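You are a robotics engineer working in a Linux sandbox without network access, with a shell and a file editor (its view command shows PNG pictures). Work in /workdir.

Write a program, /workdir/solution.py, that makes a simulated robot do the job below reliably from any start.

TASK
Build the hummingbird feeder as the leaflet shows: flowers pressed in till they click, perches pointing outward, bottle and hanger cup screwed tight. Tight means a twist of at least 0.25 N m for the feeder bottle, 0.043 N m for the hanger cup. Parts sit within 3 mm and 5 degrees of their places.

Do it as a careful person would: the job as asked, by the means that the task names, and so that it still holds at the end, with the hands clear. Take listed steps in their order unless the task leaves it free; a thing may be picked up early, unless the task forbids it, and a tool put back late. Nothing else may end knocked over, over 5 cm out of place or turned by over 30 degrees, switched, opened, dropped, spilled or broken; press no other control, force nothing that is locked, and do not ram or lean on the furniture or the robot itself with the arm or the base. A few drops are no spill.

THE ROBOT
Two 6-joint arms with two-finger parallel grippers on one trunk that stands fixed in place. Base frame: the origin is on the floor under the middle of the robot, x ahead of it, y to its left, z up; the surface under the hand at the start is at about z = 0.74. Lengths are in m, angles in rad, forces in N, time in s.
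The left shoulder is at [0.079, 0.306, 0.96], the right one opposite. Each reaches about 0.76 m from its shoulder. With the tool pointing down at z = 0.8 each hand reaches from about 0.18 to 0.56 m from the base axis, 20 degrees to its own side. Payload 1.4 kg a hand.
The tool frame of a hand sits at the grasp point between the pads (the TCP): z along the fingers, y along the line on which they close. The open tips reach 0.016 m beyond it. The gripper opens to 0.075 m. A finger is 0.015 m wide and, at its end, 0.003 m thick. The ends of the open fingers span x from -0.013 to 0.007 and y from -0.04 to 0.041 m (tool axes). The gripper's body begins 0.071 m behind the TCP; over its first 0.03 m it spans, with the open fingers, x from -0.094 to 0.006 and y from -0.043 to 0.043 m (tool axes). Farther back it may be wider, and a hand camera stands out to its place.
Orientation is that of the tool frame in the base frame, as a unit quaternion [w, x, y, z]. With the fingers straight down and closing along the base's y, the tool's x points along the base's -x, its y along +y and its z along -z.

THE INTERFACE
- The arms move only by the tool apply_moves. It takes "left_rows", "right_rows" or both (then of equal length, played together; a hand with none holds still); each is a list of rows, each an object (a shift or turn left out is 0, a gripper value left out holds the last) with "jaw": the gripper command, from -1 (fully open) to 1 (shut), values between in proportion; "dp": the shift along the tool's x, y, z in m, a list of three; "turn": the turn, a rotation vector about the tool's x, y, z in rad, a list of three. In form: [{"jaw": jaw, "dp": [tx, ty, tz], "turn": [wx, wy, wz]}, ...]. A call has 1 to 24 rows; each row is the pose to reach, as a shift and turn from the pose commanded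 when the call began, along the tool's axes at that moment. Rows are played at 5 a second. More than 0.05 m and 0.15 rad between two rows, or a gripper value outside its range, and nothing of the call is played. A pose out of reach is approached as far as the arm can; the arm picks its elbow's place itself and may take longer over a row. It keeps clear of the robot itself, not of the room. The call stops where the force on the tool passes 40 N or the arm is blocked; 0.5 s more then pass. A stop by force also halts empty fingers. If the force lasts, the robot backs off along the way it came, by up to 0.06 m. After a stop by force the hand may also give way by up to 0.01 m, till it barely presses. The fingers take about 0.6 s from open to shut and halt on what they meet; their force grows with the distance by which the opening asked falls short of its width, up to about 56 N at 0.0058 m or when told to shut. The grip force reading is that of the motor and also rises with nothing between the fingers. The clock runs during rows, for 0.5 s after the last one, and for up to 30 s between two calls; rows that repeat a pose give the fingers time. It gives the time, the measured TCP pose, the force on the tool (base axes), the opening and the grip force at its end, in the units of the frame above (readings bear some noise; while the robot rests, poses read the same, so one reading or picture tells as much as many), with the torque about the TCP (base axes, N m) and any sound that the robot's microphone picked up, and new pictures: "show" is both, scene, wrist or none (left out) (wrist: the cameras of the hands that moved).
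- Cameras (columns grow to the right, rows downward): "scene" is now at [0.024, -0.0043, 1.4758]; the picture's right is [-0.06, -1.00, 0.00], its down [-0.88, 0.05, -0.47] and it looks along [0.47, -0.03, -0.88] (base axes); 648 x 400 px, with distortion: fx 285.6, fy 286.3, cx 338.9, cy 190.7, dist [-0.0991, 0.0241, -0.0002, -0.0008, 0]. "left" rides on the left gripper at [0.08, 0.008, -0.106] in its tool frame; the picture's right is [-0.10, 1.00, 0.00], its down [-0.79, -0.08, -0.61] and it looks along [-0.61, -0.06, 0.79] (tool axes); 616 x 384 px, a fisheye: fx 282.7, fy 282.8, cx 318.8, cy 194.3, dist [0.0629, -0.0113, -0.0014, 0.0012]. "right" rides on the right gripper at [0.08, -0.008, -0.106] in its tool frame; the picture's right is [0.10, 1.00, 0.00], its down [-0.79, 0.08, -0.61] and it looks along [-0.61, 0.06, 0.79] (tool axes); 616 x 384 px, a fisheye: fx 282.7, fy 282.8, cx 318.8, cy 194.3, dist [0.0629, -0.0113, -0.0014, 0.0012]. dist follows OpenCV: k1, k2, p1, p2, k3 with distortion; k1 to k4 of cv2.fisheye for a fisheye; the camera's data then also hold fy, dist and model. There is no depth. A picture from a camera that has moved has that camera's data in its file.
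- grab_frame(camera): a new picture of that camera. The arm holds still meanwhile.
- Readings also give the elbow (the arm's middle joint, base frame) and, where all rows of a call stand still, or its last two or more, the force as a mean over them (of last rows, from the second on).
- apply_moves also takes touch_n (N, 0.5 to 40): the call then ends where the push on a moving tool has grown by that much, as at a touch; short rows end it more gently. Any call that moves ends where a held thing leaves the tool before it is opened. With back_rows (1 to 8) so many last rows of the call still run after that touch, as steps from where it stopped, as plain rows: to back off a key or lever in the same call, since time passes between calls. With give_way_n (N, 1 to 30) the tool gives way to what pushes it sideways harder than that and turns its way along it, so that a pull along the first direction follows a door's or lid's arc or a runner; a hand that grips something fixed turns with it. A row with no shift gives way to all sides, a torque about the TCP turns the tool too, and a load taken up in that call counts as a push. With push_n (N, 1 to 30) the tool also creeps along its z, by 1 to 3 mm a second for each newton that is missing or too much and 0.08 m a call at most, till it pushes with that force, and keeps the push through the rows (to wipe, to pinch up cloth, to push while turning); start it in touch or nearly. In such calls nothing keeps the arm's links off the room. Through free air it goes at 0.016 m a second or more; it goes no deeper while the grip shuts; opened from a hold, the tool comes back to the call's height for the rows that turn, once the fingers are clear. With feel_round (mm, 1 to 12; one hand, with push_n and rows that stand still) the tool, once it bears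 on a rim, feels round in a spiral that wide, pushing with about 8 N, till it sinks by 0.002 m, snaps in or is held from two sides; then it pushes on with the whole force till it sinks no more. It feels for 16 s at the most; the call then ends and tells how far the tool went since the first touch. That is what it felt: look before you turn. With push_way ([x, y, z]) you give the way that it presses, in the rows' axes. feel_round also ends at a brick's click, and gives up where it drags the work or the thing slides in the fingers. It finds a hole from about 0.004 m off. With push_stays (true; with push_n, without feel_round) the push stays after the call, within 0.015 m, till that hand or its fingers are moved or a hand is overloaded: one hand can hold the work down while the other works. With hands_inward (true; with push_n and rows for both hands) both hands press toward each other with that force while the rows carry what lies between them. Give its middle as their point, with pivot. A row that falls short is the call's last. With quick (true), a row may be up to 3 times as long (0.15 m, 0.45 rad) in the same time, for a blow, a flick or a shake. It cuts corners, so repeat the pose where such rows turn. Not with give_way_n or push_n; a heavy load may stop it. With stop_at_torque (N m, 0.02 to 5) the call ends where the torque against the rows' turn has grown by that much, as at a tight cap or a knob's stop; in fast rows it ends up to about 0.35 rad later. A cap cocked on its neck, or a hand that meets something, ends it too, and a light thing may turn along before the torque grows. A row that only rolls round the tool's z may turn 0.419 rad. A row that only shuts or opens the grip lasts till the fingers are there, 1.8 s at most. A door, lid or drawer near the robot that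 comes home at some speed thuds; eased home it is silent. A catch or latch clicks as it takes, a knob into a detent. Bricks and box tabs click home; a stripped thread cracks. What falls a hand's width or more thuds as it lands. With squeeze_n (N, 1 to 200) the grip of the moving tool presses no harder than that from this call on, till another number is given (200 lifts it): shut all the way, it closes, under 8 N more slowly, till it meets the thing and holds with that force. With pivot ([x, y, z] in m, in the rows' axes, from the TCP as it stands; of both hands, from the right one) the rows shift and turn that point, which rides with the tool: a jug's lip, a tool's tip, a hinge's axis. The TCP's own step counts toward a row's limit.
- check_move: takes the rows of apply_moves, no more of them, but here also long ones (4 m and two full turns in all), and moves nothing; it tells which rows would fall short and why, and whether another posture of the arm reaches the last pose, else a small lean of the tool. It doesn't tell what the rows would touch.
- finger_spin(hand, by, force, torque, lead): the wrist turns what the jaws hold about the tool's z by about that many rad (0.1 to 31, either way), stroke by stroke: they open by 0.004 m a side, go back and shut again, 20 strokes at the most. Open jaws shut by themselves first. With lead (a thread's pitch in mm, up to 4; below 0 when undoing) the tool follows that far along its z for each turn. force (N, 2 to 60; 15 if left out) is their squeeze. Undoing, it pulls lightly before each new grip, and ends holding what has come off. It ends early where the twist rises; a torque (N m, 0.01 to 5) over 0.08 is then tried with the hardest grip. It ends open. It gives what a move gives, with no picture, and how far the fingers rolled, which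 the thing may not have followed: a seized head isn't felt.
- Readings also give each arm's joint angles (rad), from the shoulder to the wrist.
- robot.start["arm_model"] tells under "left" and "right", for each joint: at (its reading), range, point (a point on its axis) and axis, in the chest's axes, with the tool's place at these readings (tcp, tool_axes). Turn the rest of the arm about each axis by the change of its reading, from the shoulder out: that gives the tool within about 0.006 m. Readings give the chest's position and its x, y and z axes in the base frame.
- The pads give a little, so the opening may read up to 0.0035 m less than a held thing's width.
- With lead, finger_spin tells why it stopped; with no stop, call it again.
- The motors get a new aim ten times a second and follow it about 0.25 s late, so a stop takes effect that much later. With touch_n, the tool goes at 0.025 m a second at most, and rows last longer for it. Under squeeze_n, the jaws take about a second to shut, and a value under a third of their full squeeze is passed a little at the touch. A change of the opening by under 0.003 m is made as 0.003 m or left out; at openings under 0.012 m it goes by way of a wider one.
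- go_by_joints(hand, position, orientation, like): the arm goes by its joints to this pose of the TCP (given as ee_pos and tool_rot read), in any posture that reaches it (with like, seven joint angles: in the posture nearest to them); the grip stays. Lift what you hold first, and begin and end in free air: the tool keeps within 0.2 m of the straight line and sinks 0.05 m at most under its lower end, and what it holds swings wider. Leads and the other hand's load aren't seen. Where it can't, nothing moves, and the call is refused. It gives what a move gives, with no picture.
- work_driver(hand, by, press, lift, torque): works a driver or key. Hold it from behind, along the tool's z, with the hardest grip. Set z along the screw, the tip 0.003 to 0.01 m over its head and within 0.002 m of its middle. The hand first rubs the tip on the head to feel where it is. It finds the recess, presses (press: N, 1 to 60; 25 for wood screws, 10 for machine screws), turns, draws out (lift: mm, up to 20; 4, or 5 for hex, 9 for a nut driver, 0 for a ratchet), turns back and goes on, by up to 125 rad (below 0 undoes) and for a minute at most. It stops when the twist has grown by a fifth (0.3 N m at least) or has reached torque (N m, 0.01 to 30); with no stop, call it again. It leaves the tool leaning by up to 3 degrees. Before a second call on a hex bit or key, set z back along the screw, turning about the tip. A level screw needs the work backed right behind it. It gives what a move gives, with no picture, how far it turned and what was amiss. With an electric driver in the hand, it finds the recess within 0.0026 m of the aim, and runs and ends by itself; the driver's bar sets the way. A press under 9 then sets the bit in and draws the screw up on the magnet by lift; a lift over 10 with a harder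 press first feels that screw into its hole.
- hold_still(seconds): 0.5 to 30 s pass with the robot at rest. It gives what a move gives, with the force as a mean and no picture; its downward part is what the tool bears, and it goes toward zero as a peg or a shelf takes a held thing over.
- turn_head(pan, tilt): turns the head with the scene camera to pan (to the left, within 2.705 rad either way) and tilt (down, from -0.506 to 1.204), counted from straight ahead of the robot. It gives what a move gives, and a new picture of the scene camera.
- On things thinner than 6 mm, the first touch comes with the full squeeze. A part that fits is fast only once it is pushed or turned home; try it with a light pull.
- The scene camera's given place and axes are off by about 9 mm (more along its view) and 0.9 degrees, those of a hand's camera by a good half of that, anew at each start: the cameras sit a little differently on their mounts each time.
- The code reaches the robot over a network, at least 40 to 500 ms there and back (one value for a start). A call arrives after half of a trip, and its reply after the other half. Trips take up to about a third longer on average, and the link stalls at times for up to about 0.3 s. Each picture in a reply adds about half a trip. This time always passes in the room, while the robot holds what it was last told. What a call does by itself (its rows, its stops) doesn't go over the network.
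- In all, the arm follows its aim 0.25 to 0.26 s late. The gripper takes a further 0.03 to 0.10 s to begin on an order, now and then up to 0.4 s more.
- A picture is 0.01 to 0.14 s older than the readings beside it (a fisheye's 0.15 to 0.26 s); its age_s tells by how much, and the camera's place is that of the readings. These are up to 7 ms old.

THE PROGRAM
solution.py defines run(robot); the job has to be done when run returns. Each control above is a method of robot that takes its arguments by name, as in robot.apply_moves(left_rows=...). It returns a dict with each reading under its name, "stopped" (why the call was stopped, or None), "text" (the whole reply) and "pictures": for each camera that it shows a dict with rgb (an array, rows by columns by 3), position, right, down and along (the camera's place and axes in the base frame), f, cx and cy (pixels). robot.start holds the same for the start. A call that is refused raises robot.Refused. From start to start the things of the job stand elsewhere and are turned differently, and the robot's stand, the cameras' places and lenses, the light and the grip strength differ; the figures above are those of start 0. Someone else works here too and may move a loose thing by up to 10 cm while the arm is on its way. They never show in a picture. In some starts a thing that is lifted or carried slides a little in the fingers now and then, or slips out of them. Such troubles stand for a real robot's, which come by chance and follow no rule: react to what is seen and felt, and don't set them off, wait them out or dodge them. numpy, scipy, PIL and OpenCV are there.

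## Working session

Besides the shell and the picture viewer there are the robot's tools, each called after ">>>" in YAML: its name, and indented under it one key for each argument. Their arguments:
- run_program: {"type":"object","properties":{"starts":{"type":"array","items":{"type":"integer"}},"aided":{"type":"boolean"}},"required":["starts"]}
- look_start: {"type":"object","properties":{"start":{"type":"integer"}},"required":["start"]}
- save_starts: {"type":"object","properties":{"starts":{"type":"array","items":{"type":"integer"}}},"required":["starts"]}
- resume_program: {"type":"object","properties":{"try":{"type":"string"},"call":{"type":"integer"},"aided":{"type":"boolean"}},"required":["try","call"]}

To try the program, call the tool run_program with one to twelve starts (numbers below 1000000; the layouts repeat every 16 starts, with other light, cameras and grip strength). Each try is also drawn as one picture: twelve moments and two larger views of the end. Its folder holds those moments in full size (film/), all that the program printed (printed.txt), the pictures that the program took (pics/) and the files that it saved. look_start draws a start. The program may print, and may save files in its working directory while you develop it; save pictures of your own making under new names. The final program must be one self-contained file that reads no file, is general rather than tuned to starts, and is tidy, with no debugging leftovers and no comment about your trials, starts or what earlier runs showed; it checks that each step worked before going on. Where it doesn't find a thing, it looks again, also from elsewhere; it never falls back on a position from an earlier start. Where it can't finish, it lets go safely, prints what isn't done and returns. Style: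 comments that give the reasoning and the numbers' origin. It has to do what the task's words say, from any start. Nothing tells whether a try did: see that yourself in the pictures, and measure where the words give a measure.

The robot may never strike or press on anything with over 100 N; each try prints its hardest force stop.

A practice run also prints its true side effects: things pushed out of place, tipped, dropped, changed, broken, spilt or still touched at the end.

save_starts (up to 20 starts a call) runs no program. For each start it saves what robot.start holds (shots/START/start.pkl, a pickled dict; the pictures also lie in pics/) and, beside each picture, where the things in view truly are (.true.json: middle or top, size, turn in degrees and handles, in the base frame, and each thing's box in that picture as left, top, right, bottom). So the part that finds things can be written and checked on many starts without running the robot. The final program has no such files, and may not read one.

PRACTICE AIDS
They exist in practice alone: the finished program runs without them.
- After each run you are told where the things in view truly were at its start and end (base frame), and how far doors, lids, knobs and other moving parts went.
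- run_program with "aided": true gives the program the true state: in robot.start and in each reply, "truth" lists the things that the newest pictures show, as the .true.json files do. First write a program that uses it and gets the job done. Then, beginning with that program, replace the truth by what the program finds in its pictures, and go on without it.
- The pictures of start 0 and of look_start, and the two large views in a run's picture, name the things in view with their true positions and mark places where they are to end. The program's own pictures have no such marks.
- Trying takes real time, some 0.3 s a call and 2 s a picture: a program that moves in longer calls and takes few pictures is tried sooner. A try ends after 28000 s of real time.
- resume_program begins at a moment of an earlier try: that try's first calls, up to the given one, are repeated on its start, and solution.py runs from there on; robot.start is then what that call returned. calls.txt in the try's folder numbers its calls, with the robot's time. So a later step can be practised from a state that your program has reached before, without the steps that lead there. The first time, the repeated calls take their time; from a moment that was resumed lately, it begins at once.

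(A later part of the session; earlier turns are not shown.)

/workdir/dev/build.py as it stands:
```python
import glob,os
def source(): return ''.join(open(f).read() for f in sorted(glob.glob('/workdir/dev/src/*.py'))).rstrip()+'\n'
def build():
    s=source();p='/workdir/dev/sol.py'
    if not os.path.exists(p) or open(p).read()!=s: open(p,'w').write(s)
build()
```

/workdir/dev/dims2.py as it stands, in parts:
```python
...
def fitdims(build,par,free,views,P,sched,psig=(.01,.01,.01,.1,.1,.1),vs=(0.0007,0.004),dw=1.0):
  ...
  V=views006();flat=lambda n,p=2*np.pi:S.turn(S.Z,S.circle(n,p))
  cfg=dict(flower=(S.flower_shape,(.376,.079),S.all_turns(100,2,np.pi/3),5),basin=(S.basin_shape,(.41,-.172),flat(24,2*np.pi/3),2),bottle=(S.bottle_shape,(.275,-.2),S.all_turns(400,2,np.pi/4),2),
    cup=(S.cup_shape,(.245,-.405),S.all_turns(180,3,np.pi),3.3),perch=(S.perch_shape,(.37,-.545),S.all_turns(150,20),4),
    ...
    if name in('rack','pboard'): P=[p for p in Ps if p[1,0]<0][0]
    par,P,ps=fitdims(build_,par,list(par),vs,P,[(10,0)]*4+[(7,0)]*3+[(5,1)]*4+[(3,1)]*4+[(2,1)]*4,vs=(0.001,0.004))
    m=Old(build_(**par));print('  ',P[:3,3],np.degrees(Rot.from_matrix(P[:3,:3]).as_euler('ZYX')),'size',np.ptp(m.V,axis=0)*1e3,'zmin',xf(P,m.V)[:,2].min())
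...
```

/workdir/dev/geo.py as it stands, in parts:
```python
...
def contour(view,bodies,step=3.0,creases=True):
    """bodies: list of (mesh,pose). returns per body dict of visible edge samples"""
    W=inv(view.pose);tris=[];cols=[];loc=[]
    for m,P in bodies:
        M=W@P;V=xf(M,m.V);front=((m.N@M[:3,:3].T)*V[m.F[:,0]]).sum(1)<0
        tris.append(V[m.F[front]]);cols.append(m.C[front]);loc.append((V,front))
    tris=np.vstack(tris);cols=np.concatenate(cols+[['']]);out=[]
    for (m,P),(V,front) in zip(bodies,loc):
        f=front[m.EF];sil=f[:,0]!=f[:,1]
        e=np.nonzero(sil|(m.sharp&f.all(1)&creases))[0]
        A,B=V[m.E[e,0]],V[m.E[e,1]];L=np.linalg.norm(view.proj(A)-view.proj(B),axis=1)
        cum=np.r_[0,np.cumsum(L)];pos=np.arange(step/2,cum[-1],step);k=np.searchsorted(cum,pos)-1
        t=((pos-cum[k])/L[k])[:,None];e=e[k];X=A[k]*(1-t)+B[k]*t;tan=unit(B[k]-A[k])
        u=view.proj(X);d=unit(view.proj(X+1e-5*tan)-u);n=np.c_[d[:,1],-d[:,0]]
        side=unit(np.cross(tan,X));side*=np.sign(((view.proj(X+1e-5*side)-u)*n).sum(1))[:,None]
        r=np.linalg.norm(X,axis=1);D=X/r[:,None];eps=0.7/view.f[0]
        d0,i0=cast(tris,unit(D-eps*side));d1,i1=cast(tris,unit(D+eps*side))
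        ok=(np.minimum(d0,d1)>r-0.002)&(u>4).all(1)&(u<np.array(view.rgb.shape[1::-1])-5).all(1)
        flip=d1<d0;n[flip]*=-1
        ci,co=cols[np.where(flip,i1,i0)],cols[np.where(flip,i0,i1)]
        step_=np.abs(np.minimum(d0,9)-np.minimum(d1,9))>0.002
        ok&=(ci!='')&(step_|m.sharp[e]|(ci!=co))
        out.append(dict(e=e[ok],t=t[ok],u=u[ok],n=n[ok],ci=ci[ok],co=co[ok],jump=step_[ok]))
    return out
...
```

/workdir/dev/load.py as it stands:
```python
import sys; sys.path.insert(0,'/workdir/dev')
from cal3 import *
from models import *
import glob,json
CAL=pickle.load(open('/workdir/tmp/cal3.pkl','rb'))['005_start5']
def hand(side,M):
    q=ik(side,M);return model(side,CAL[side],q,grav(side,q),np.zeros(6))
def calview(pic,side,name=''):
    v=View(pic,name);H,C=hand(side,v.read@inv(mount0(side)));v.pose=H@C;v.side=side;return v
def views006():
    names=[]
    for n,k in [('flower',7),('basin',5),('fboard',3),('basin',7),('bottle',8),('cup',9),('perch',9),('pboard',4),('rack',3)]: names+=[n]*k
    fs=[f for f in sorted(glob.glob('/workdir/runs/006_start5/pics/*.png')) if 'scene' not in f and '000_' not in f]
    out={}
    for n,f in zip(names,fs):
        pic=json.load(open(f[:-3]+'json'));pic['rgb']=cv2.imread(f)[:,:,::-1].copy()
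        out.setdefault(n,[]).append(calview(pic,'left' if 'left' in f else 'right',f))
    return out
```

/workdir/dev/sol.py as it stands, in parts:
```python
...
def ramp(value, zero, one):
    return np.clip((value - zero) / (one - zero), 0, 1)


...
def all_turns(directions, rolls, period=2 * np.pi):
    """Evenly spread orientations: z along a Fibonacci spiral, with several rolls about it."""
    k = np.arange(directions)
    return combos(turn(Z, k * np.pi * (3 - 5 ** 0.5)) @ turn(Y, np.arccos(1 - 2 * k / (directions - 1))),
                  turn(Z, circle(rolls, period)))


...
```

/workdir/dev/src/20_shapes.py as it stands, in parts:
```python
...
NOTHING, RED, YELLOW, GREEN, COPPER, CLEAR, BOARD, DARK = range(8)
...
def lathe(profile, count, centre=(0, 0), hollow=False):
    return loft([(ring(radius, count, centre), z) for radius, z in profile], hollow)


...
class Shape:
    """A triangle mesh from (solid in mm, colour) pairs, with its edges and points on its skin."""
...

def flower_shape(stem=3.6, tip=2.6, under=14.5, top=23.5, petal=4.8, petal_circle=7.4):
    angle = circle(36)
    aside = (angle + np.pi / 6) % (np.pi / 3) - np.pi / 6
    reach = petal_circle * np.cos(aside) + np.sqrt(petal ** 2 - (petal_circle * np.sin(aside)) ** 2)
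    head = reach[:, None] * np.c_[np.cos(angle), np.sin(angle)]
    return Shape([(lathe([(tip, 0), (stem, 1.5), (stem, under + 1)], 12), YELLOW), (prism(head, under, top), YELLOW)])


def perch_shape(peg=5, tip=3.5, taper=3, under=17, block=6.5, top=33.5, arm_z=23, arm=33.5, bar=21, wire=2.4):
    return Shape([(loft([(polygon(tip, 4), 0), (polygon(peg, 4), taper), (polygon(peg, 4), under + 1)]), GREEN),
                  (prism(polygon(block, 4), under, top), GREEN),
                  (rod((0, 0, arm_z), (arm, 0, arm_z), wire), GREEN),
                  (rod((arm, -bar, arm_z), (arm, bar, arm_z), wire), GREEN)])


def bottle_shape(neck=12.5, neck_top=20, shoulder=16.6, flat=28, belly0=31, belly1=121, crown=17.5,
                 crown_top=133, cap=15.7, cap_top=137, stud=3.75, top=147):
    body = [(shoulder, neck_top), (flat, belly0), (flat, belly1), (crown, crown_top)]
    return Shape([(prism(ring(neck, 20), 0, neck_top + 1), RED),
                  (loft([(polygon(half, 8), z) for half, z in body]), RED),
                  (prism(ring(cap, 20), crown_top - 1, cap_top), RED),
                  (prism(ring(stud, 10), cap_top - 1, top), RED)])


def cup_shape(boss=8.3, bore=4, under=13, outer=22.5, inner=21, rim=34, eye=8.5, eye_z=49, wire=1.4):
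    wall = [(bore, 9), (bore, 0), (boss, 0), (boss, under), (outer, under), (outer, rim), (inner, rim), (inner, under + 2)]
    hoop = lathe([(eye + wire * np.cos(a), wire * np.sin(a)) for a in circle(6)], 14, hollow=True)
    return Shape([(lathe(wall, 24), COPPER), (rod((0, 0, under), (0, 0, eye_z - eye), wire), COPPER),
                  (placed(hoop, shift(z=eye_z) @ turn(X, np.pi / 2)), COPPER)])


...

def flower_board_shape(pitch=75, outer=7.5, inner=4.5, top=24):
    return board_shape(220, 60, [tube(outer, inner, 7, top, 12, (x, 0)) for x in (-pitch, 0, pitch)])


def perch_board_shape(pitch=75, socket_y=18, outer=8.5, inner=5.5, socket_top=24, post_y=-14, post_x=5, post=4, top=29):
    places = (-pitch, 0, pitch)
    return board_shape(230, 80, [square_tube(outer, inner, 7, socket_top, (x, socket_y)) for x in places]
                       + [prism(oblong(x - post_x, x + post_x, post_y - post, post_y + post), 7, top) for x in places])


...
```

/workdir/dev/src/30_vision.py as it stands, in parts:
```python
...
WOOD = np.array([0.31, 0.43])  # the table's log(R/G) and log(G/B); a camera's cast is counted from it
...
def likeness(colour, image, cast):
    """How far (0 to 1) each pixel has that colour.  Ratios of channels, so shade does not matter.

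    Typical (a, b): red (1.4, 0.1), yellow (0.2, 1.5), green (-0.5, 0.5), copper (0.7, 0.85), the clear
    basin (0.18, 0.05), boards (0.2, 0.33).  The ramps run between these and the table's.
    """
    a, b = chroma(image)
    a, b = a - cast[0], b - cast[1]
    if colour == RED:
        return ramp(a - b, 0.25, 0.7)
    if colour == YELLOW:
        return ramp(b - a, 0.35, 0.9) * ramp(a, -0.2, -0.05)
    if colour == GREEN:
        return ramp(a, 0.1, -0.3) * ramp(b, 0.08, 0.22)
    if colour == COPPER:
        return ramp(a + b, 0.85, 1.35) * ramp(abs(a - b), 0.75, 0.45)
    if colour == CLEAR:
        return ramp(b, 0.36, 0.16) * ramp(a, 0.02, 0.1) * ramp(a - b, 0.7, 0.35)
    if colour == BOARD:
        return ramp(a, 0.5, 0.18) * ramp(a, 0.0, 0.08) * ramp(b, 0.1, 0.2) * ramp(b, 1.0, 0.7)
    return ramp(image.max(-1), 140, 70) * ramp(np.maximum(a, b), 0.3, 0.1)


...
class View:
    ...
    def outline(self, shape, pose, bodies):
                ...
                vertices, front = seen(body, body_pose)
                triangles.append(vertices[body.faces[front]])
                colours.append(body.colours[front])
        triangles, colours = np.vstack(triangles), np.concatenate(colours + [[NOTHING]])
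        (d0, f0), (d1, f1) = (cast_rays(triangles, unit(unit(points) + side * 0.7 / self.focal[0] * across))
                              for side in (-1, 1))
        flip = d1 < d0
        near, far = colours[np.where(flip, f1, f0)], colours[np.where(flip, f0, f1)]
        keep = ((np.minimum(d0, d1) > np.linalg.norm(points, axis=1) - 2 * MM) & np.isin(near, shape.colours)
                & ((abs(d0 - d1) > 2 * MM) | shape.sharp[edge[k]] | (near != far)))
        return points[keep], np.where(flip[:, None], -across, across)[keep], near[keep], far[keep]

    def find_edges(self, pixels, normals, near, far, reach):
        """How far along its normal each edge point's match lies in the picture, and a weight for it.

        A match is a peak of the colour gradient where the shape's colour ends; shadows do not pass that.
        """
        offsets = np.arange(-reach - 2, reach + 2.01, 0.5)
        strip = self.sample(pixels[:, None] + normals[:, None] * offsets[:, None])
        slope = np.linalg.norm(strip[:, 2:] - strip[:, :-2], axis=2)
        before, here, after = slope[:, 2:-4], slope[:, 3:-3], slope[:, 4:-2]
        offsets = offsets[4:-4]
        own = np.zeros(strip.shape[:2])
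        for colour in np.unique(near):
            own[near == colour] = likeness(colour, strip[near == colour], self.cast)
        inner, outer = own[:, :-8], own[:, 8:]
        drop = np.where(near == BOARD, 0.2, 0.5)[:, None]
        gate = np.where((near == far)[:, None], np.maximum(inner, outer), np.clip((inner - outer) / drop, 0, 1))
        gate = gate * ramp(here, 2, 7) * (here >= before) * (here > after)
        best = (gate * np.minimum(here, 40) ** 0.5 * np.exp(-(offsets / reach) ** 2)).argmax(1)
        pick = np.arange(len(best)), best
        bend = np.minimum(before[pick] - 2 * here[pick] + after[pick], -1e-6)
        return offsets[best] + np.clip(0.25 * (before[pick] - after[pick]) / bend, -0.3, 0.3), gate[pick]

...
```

View /workdir/tmp/bottle.png

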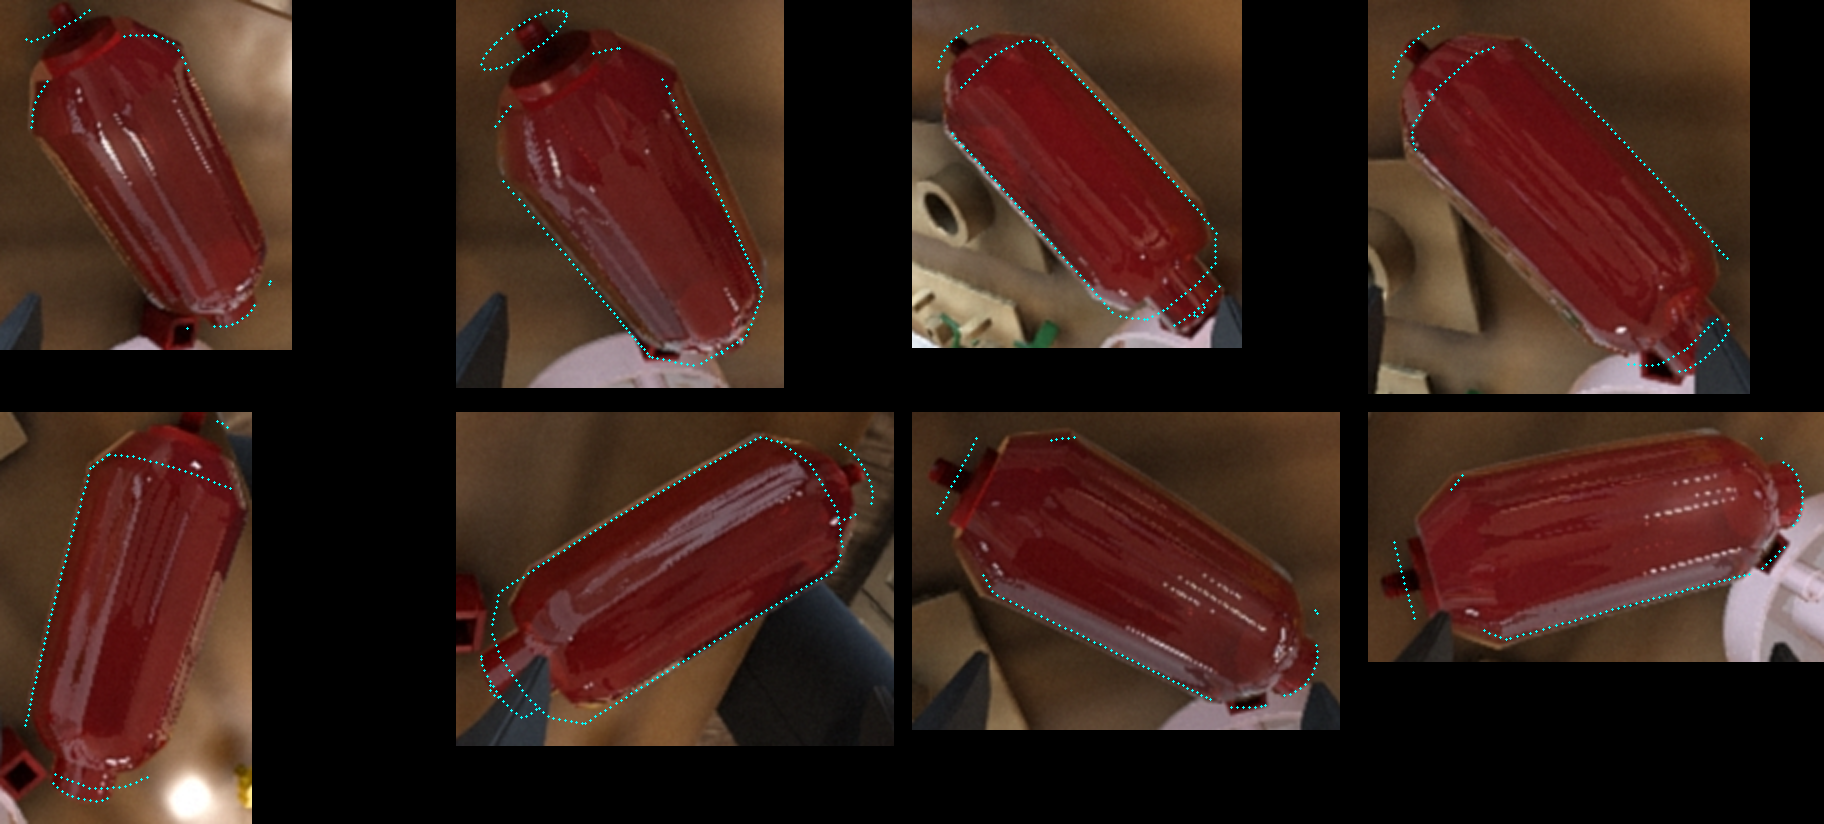

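View /workdir/tmp/cup.png

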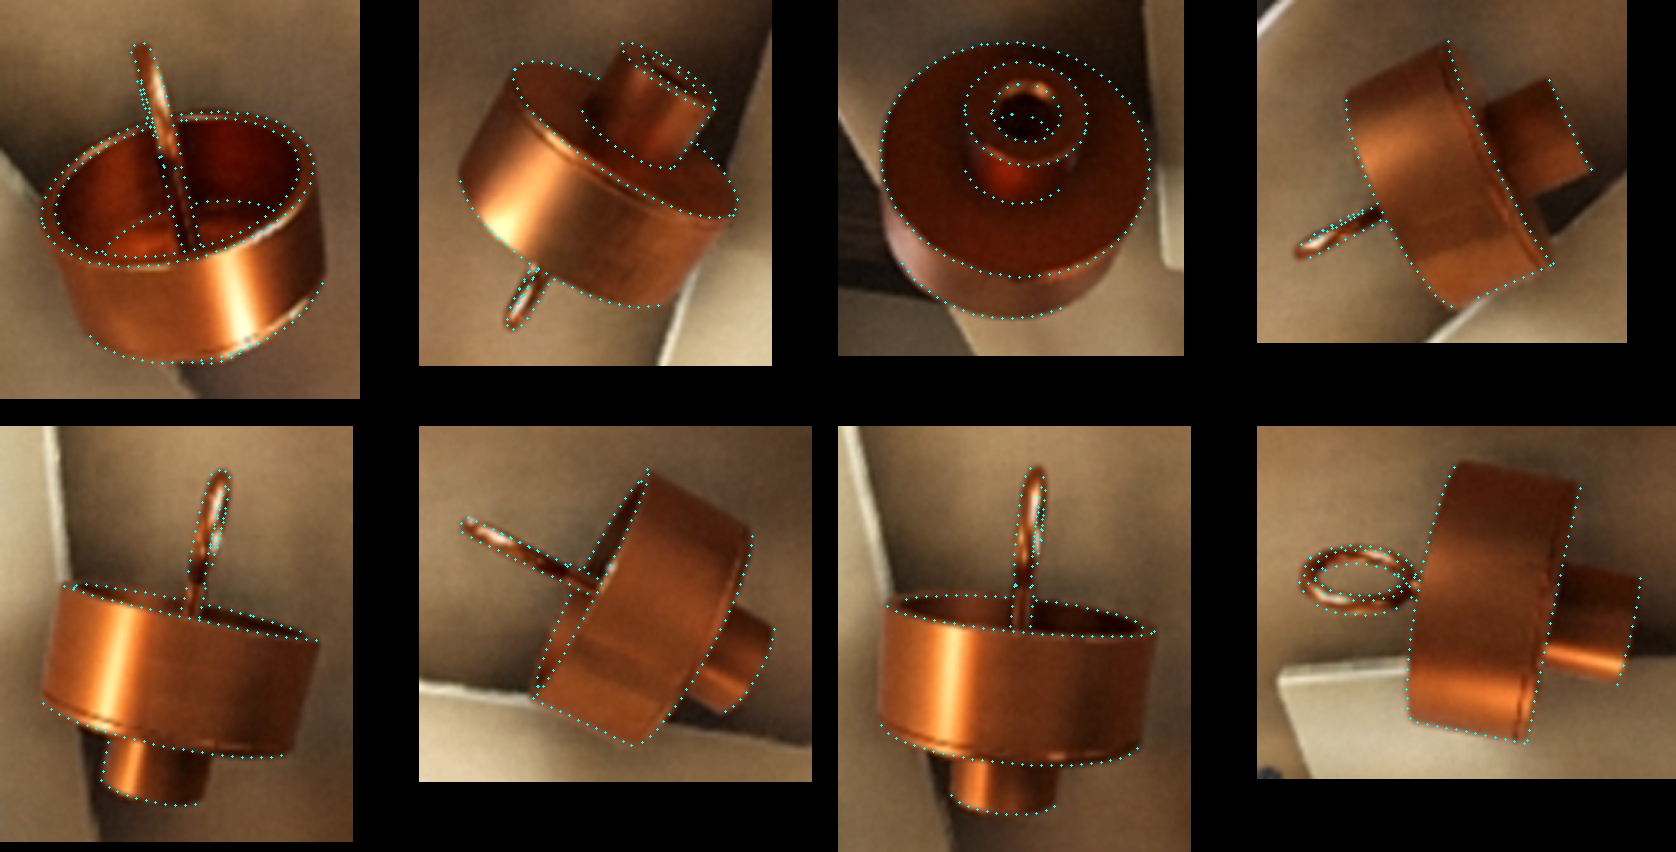

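```bash
cd /workdir; python - <<'E'
import re
def sub(f,a,b):
    s=open(f).read();assert a in s,(f,a);open(f,'w').write(s.replace(a,b))
sub('dev/geo.py',"ok=(np.minimum(d0,d1)>r-0.002)&","ok=(np.maximum(d0,d1)>r-0.002)&(np.minimum(d0,d1)>r-0.012)&")
sub('dev/src/30_vision.py',"""        keep = ((np.minimum(d0, d1) > np.linalg.norm(points, axis=1) - 2 * MM) & np.isin(near, shape.colours)
                & ((abs(d0 - d1) > 2 * MM) | shape.sharp[edge[k]] | (near != far)))""",
"""        # Just inside a rounded silhouette the surface is already several mm nearer than the edge.
        depth = np.linalg.norm(points, axis=1)
        keep = ((np.maximum(d0, d1) > depth - 2 * MM) & (np.minimum(d0, d1) > depth - 12 * MM)
                & np.isin(near, shape.colours) & ((abs(d0 - d1) > 2 * MM) | shape.sharp[edge[k]] | (near != far)))""")
sub('dev/src/30_vision.py',"""        return ramp(a, 0.5, 0.18) * ramp(a, 0.0, 0.08) * ramp(b, 0.1, 0.2) * ramp(b, 1.0, 0.7)""",
"""        # Light thrown back by red things shifts a by more than a board does, so only steps in this tell.
        wooden = ramp(a, 0.02, 0.1) * ramp(a, 0.7, 0.55) * ramp(b, 0.12, 0.22) * ramp(b, 0.9, 0.7)
        return wooden * np.clip((WOOD[0] - a) / 0.13, -1.5, 1.5)""")
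sub('dev/src/30_vision.py',"""        drop = np.where(near == BOARD, 0.2, 0.5)[:, None]
        gate = np.where((near == far)[:, None], np.maximum(inner, outer), np.clip((inner - outer) / drop, 0, 1))""",
"""        gate = ramp(np.where((near == far)[:, None], np.maximum(inner, outer), inner - outer), 0, 0.5)""")
s=open('dev/src/20_shapes.py').read()
a=s.index('def bottle_shape');b=s.index('def cup_shape')
s=s[:a]+'''def bottle_shape(neck=11, neck_top=20, shoulder=16, belly=26, belly0=32, belly1=121, crown=17.5,
                 crown_top=133, cap=15.7, cap_top=137, stud=3.75, top=147):
    return Shape([(lathe([(neck, 0), (neck, neck_top), (shoulder, neck_top + 1), (belly, belly0), (belly, belly1),
                          (crown, crown_top), (cap, crown_top + 0.2), (cap, cap_top), (stud, cap_top), (stud, top)], 24), RED)])


'''+s[b:]
s=s.replace("stem=3.6, tip=2.6, under=14.5, top=23.5, petal=4.8, petal_circle=7.4","stem=3.6, tip=2.5, under=15.8, top=23.7, petal=4.85, petal_circle=7.5")
s=s.replace("peg=5, tip=3.5, taper=3, under=17, block=6.5, top=33.5, arm_z=23, arm=33.5, bar=21, wire=2.4","peg=5.05, tip=3.5, taper=2.8, under=18.8, block=6.55, top=34.2, arm_z=25, arm=33.5, bar=21.1, wire=2.5")
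s=s.replace("boss=8.3, bore=4, under=13, outer=22.5, inner=21, rim=34, eye=8.5, eye_z=49, wire=1.4","boss=9.5, bore=5, under=12.8, outer=22.5, inner=20.3, rim=33, eye=8.6, eye_z=47.5, wire=1.6")
s=s.replace("outer=8.5, inner=5.5, socket_top=24","outer=9.5, inner=5.8, socket_top=24").replace("post_x=5, post=4","post_x=6, post=4").replace("outer=7.5, inner=4.5, top=24","outer=8.5, inner=4.5, top=24")
open('dev/src/20_shapes.py','w').write(s)
sub('dev/dims2.py',"S.all_turns(400,2,np.pi/4)","S.all_turns(500,1)")
sub('dev/dims2.py',"    par,P,ps=fitdims(build_,par,list(par),vs,P,[(10,0)]*4+[(7,0)]*3+[(5,1)]*4+[(3,1)]*4+[(2,1)]*4,vs=(0.001,0.004))",
"""    if name=='bottle': P=[p for p in Ps if p[0,2]<-.5][0]
    psig=(.01,.01,.0003,.002,.002,.1) if name in('rack','pboard','fboard','basin') else (.01,.01,.01,.1,.1,.1)
    if psig[2]<.001: P[2,3]=0.74
    par,P,ps=fitdims(build_,par,list(par),vs,P,[(10,0)]*4+[(7,0)]*3+[(5,1)]*4+[(3,1)]*4+[(2,1)]*4,vs=(0.001,0.004),psig=psig)""")
E
OMP_NUM_THREADS=1 python dev/dims2.py flower basin bottle cup perch rack pboard fboard 2>&1 | tail -40
```

```text
flower 1841 match 0.1s [[376, 76, 740, 0, 0, 0], [376, 76, 740, 30, 0, 0], [378, 74, 740, 138, 12, 0], [378, 74, 740, 168, 10, 6]]
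stem=3.72(0.05), tip=2.12(0.29), under=15.65(0.18), top=23.36(0.18), petal=4.96(0.07), petal_circle=7.48(0.09) [0.94, 0.98, 0.9, 0.96, 0.97, 0.93, 0.99]
   [0.38 0.08 0.74] [ 0.33 -0.18 -0.08] size [24.88 22.84 23.36] zmin 0.740914620836992
basin 7706 match 0.1s [[410, -171, 740, 60, 0, 0], [409, -168, 748, 85, 0, 0], [413, -172, 740, 110, 0, 0], [410, -173, 740, 10, 0, 0]]
outer=56.63(0.02), inner=53.15(0.02), rim=23.05(0.06), floor=1.67(0.08), neck_outer=17.28(0.02), neck_inner=13.56(0.03), neck_top=35.58(0.07), tube_outer=7.25(0.02), tube_inner=4.33(0.03), tube_top=29.16(0.07), socket_outer=8.34(0.01), socket_inner=5.29(0.03), socket_foot=-2.12(0.09), socket_top=19.24(0.07) [0.85, 0.9, 0.9, 0.95, 0.92, 0.89, 0.88, 0.97, 0.96, 0.89, 0.94, 0.89]
   [ 0.41 -0.17  0.74] [59.14 -0.14 -0.25] size [130.04 135.36  37.7 ] zmin 0.7393230080402351
bottle 3133 match 0.4s [[222, -247, 766, 39, 90, 0], [334, -151, 764, -138, 86, 0], [344, -176, 805, 28, 70, 180], [229, -255, 816, -135, 64, -180]]
neck=11.55(0.08), neck_top=19.31(0.18), shoulder=18.66(0.23), belly=25.46(0.07), belly0=28.21(0.21), belly1=120.32(0.32), crown=17.12(0.14), crown_top=131.62(0.33), cap=12.63(0.09), cap_top=136.13(0.33), stud=3.51(0.05), top=147.36(0.36) [0.83, 0.45, 0.83, 0.77, 0.67, 0.72, 0.75, 0.78]
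   [ 0.33 -0.15  0.77] [-47.32  76.57  91.38] size [ 51.21  51.21 147.36] zmin 0.7392915108189296
cup 4565 match 0.4s [[253, -380, 762, -107, 86, 0], [257, -382, 765, -32, -30, 95], [257, -382, 765, -27, 30, 95], [238, -423, 766, -109, 83, -180]]
boss=9.39(0.05), bore=5.43(0.13), under=12.92(0.07), outer=22.61(0.10), inner=20.32(0.12), rim=32.83(0.15), eye=8.64(0.07), eye_z=46.98(0.22), wire=1.62(0.03) [0.88, 0.81, 0.8, 0.82, 0.86, 0.85, 0.83, 0.79, 0.81]
   [ 0.25 -0.38  0.76] [ 46.32  89.45 154.43] size [45.48 45.48 57.14] zmin 0.7390933995259821
perch 1384 match 1.3s [[371, -570, 746, 93, 42, 0], [371, -552, 776, 96, 16, 180], [371, -544, 781, 76, 32, 180], [368, -568, 742, 113, 25, 20]]
peg=5.08(0.03), tip=3.46(0.14), taper=2.70(0.16), under=18.80(0.15), block=6.60(0.03), top=34.18(0.17), arm_z=25.10(0.16), arm=33.55(0.13), bar=21.12(0.09), wire=2.51(0.02) [0.93, 0.92, 0.92, 0.95, 0.92, 0.92, 0.94, 0.9, 0.96]
   [ 0.37 -0.57  0.74] [86.41 36.06 -0.33] size [42.61 42.23 34.18] zmin 0.7381476090328906
rack 5857 match 0.1s [[312, -360, 740, 87, 0, 0], [312, -364, 740, -90, 0, 0], [324, -384, 744, 111, 0, 0], [324, -368, 740, -114, 0, 0]]
ring_x=-45.75(0.12), outer=22.21(0.05), inner=14.43(0.05), top=29.33(0.14), pin_x=48.33(0.23), pin=2.02(0.16), pin_top=20.62(0.47) [0.94, 0.62, 0.89]
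   [ 0.32 -0.36  0.74] [-90.89   0.06  -0.11] size [190.    90.    29.33] zmin 0.7391165250710386
pboard 6431 match 0.1s [[437, -434, 740, -93, 0, 0], [441, -434, 740, 90, 0, 0], [437, -430, 748, -69, 0, 0], [441, -430, 740, 66, 0, 0]]
pitch=76.64(0.07), socket_y=18.41(0.13), outer=10.02(0.03), inner=5.94(0.06), socket_top=23.66(0.09), post_y=-16.43(0.10), post_x=6.07(0.04), post=3.80(0.06), top=28.26(0.10) [0.83, 0.79, 0.92, 0.59]
   [ 0.44 -0.43  0.74] [-90.77   0.12  -0.58] size [230.    80.    28.26] zmin 0.7386717344918733
fboard 4683 match 0.1s [[451, 120, 744, 96, 0, 0], [459, 120, 740, 72, 0, 0], [459, 116, 740, 120, 0, 0], [439, 140, 740, 48, 0, 0]]
pitch=77.10(0.11), outer=9.18(0.05), inner=4.61(0.08), top=22.01(0.10) [0.7, 1.0, 0.93]
   [0.46 0.12 0.74] [93.73  0.04  0.17] size [220.    60.    22.01] zmin 0.7396355821103959
```

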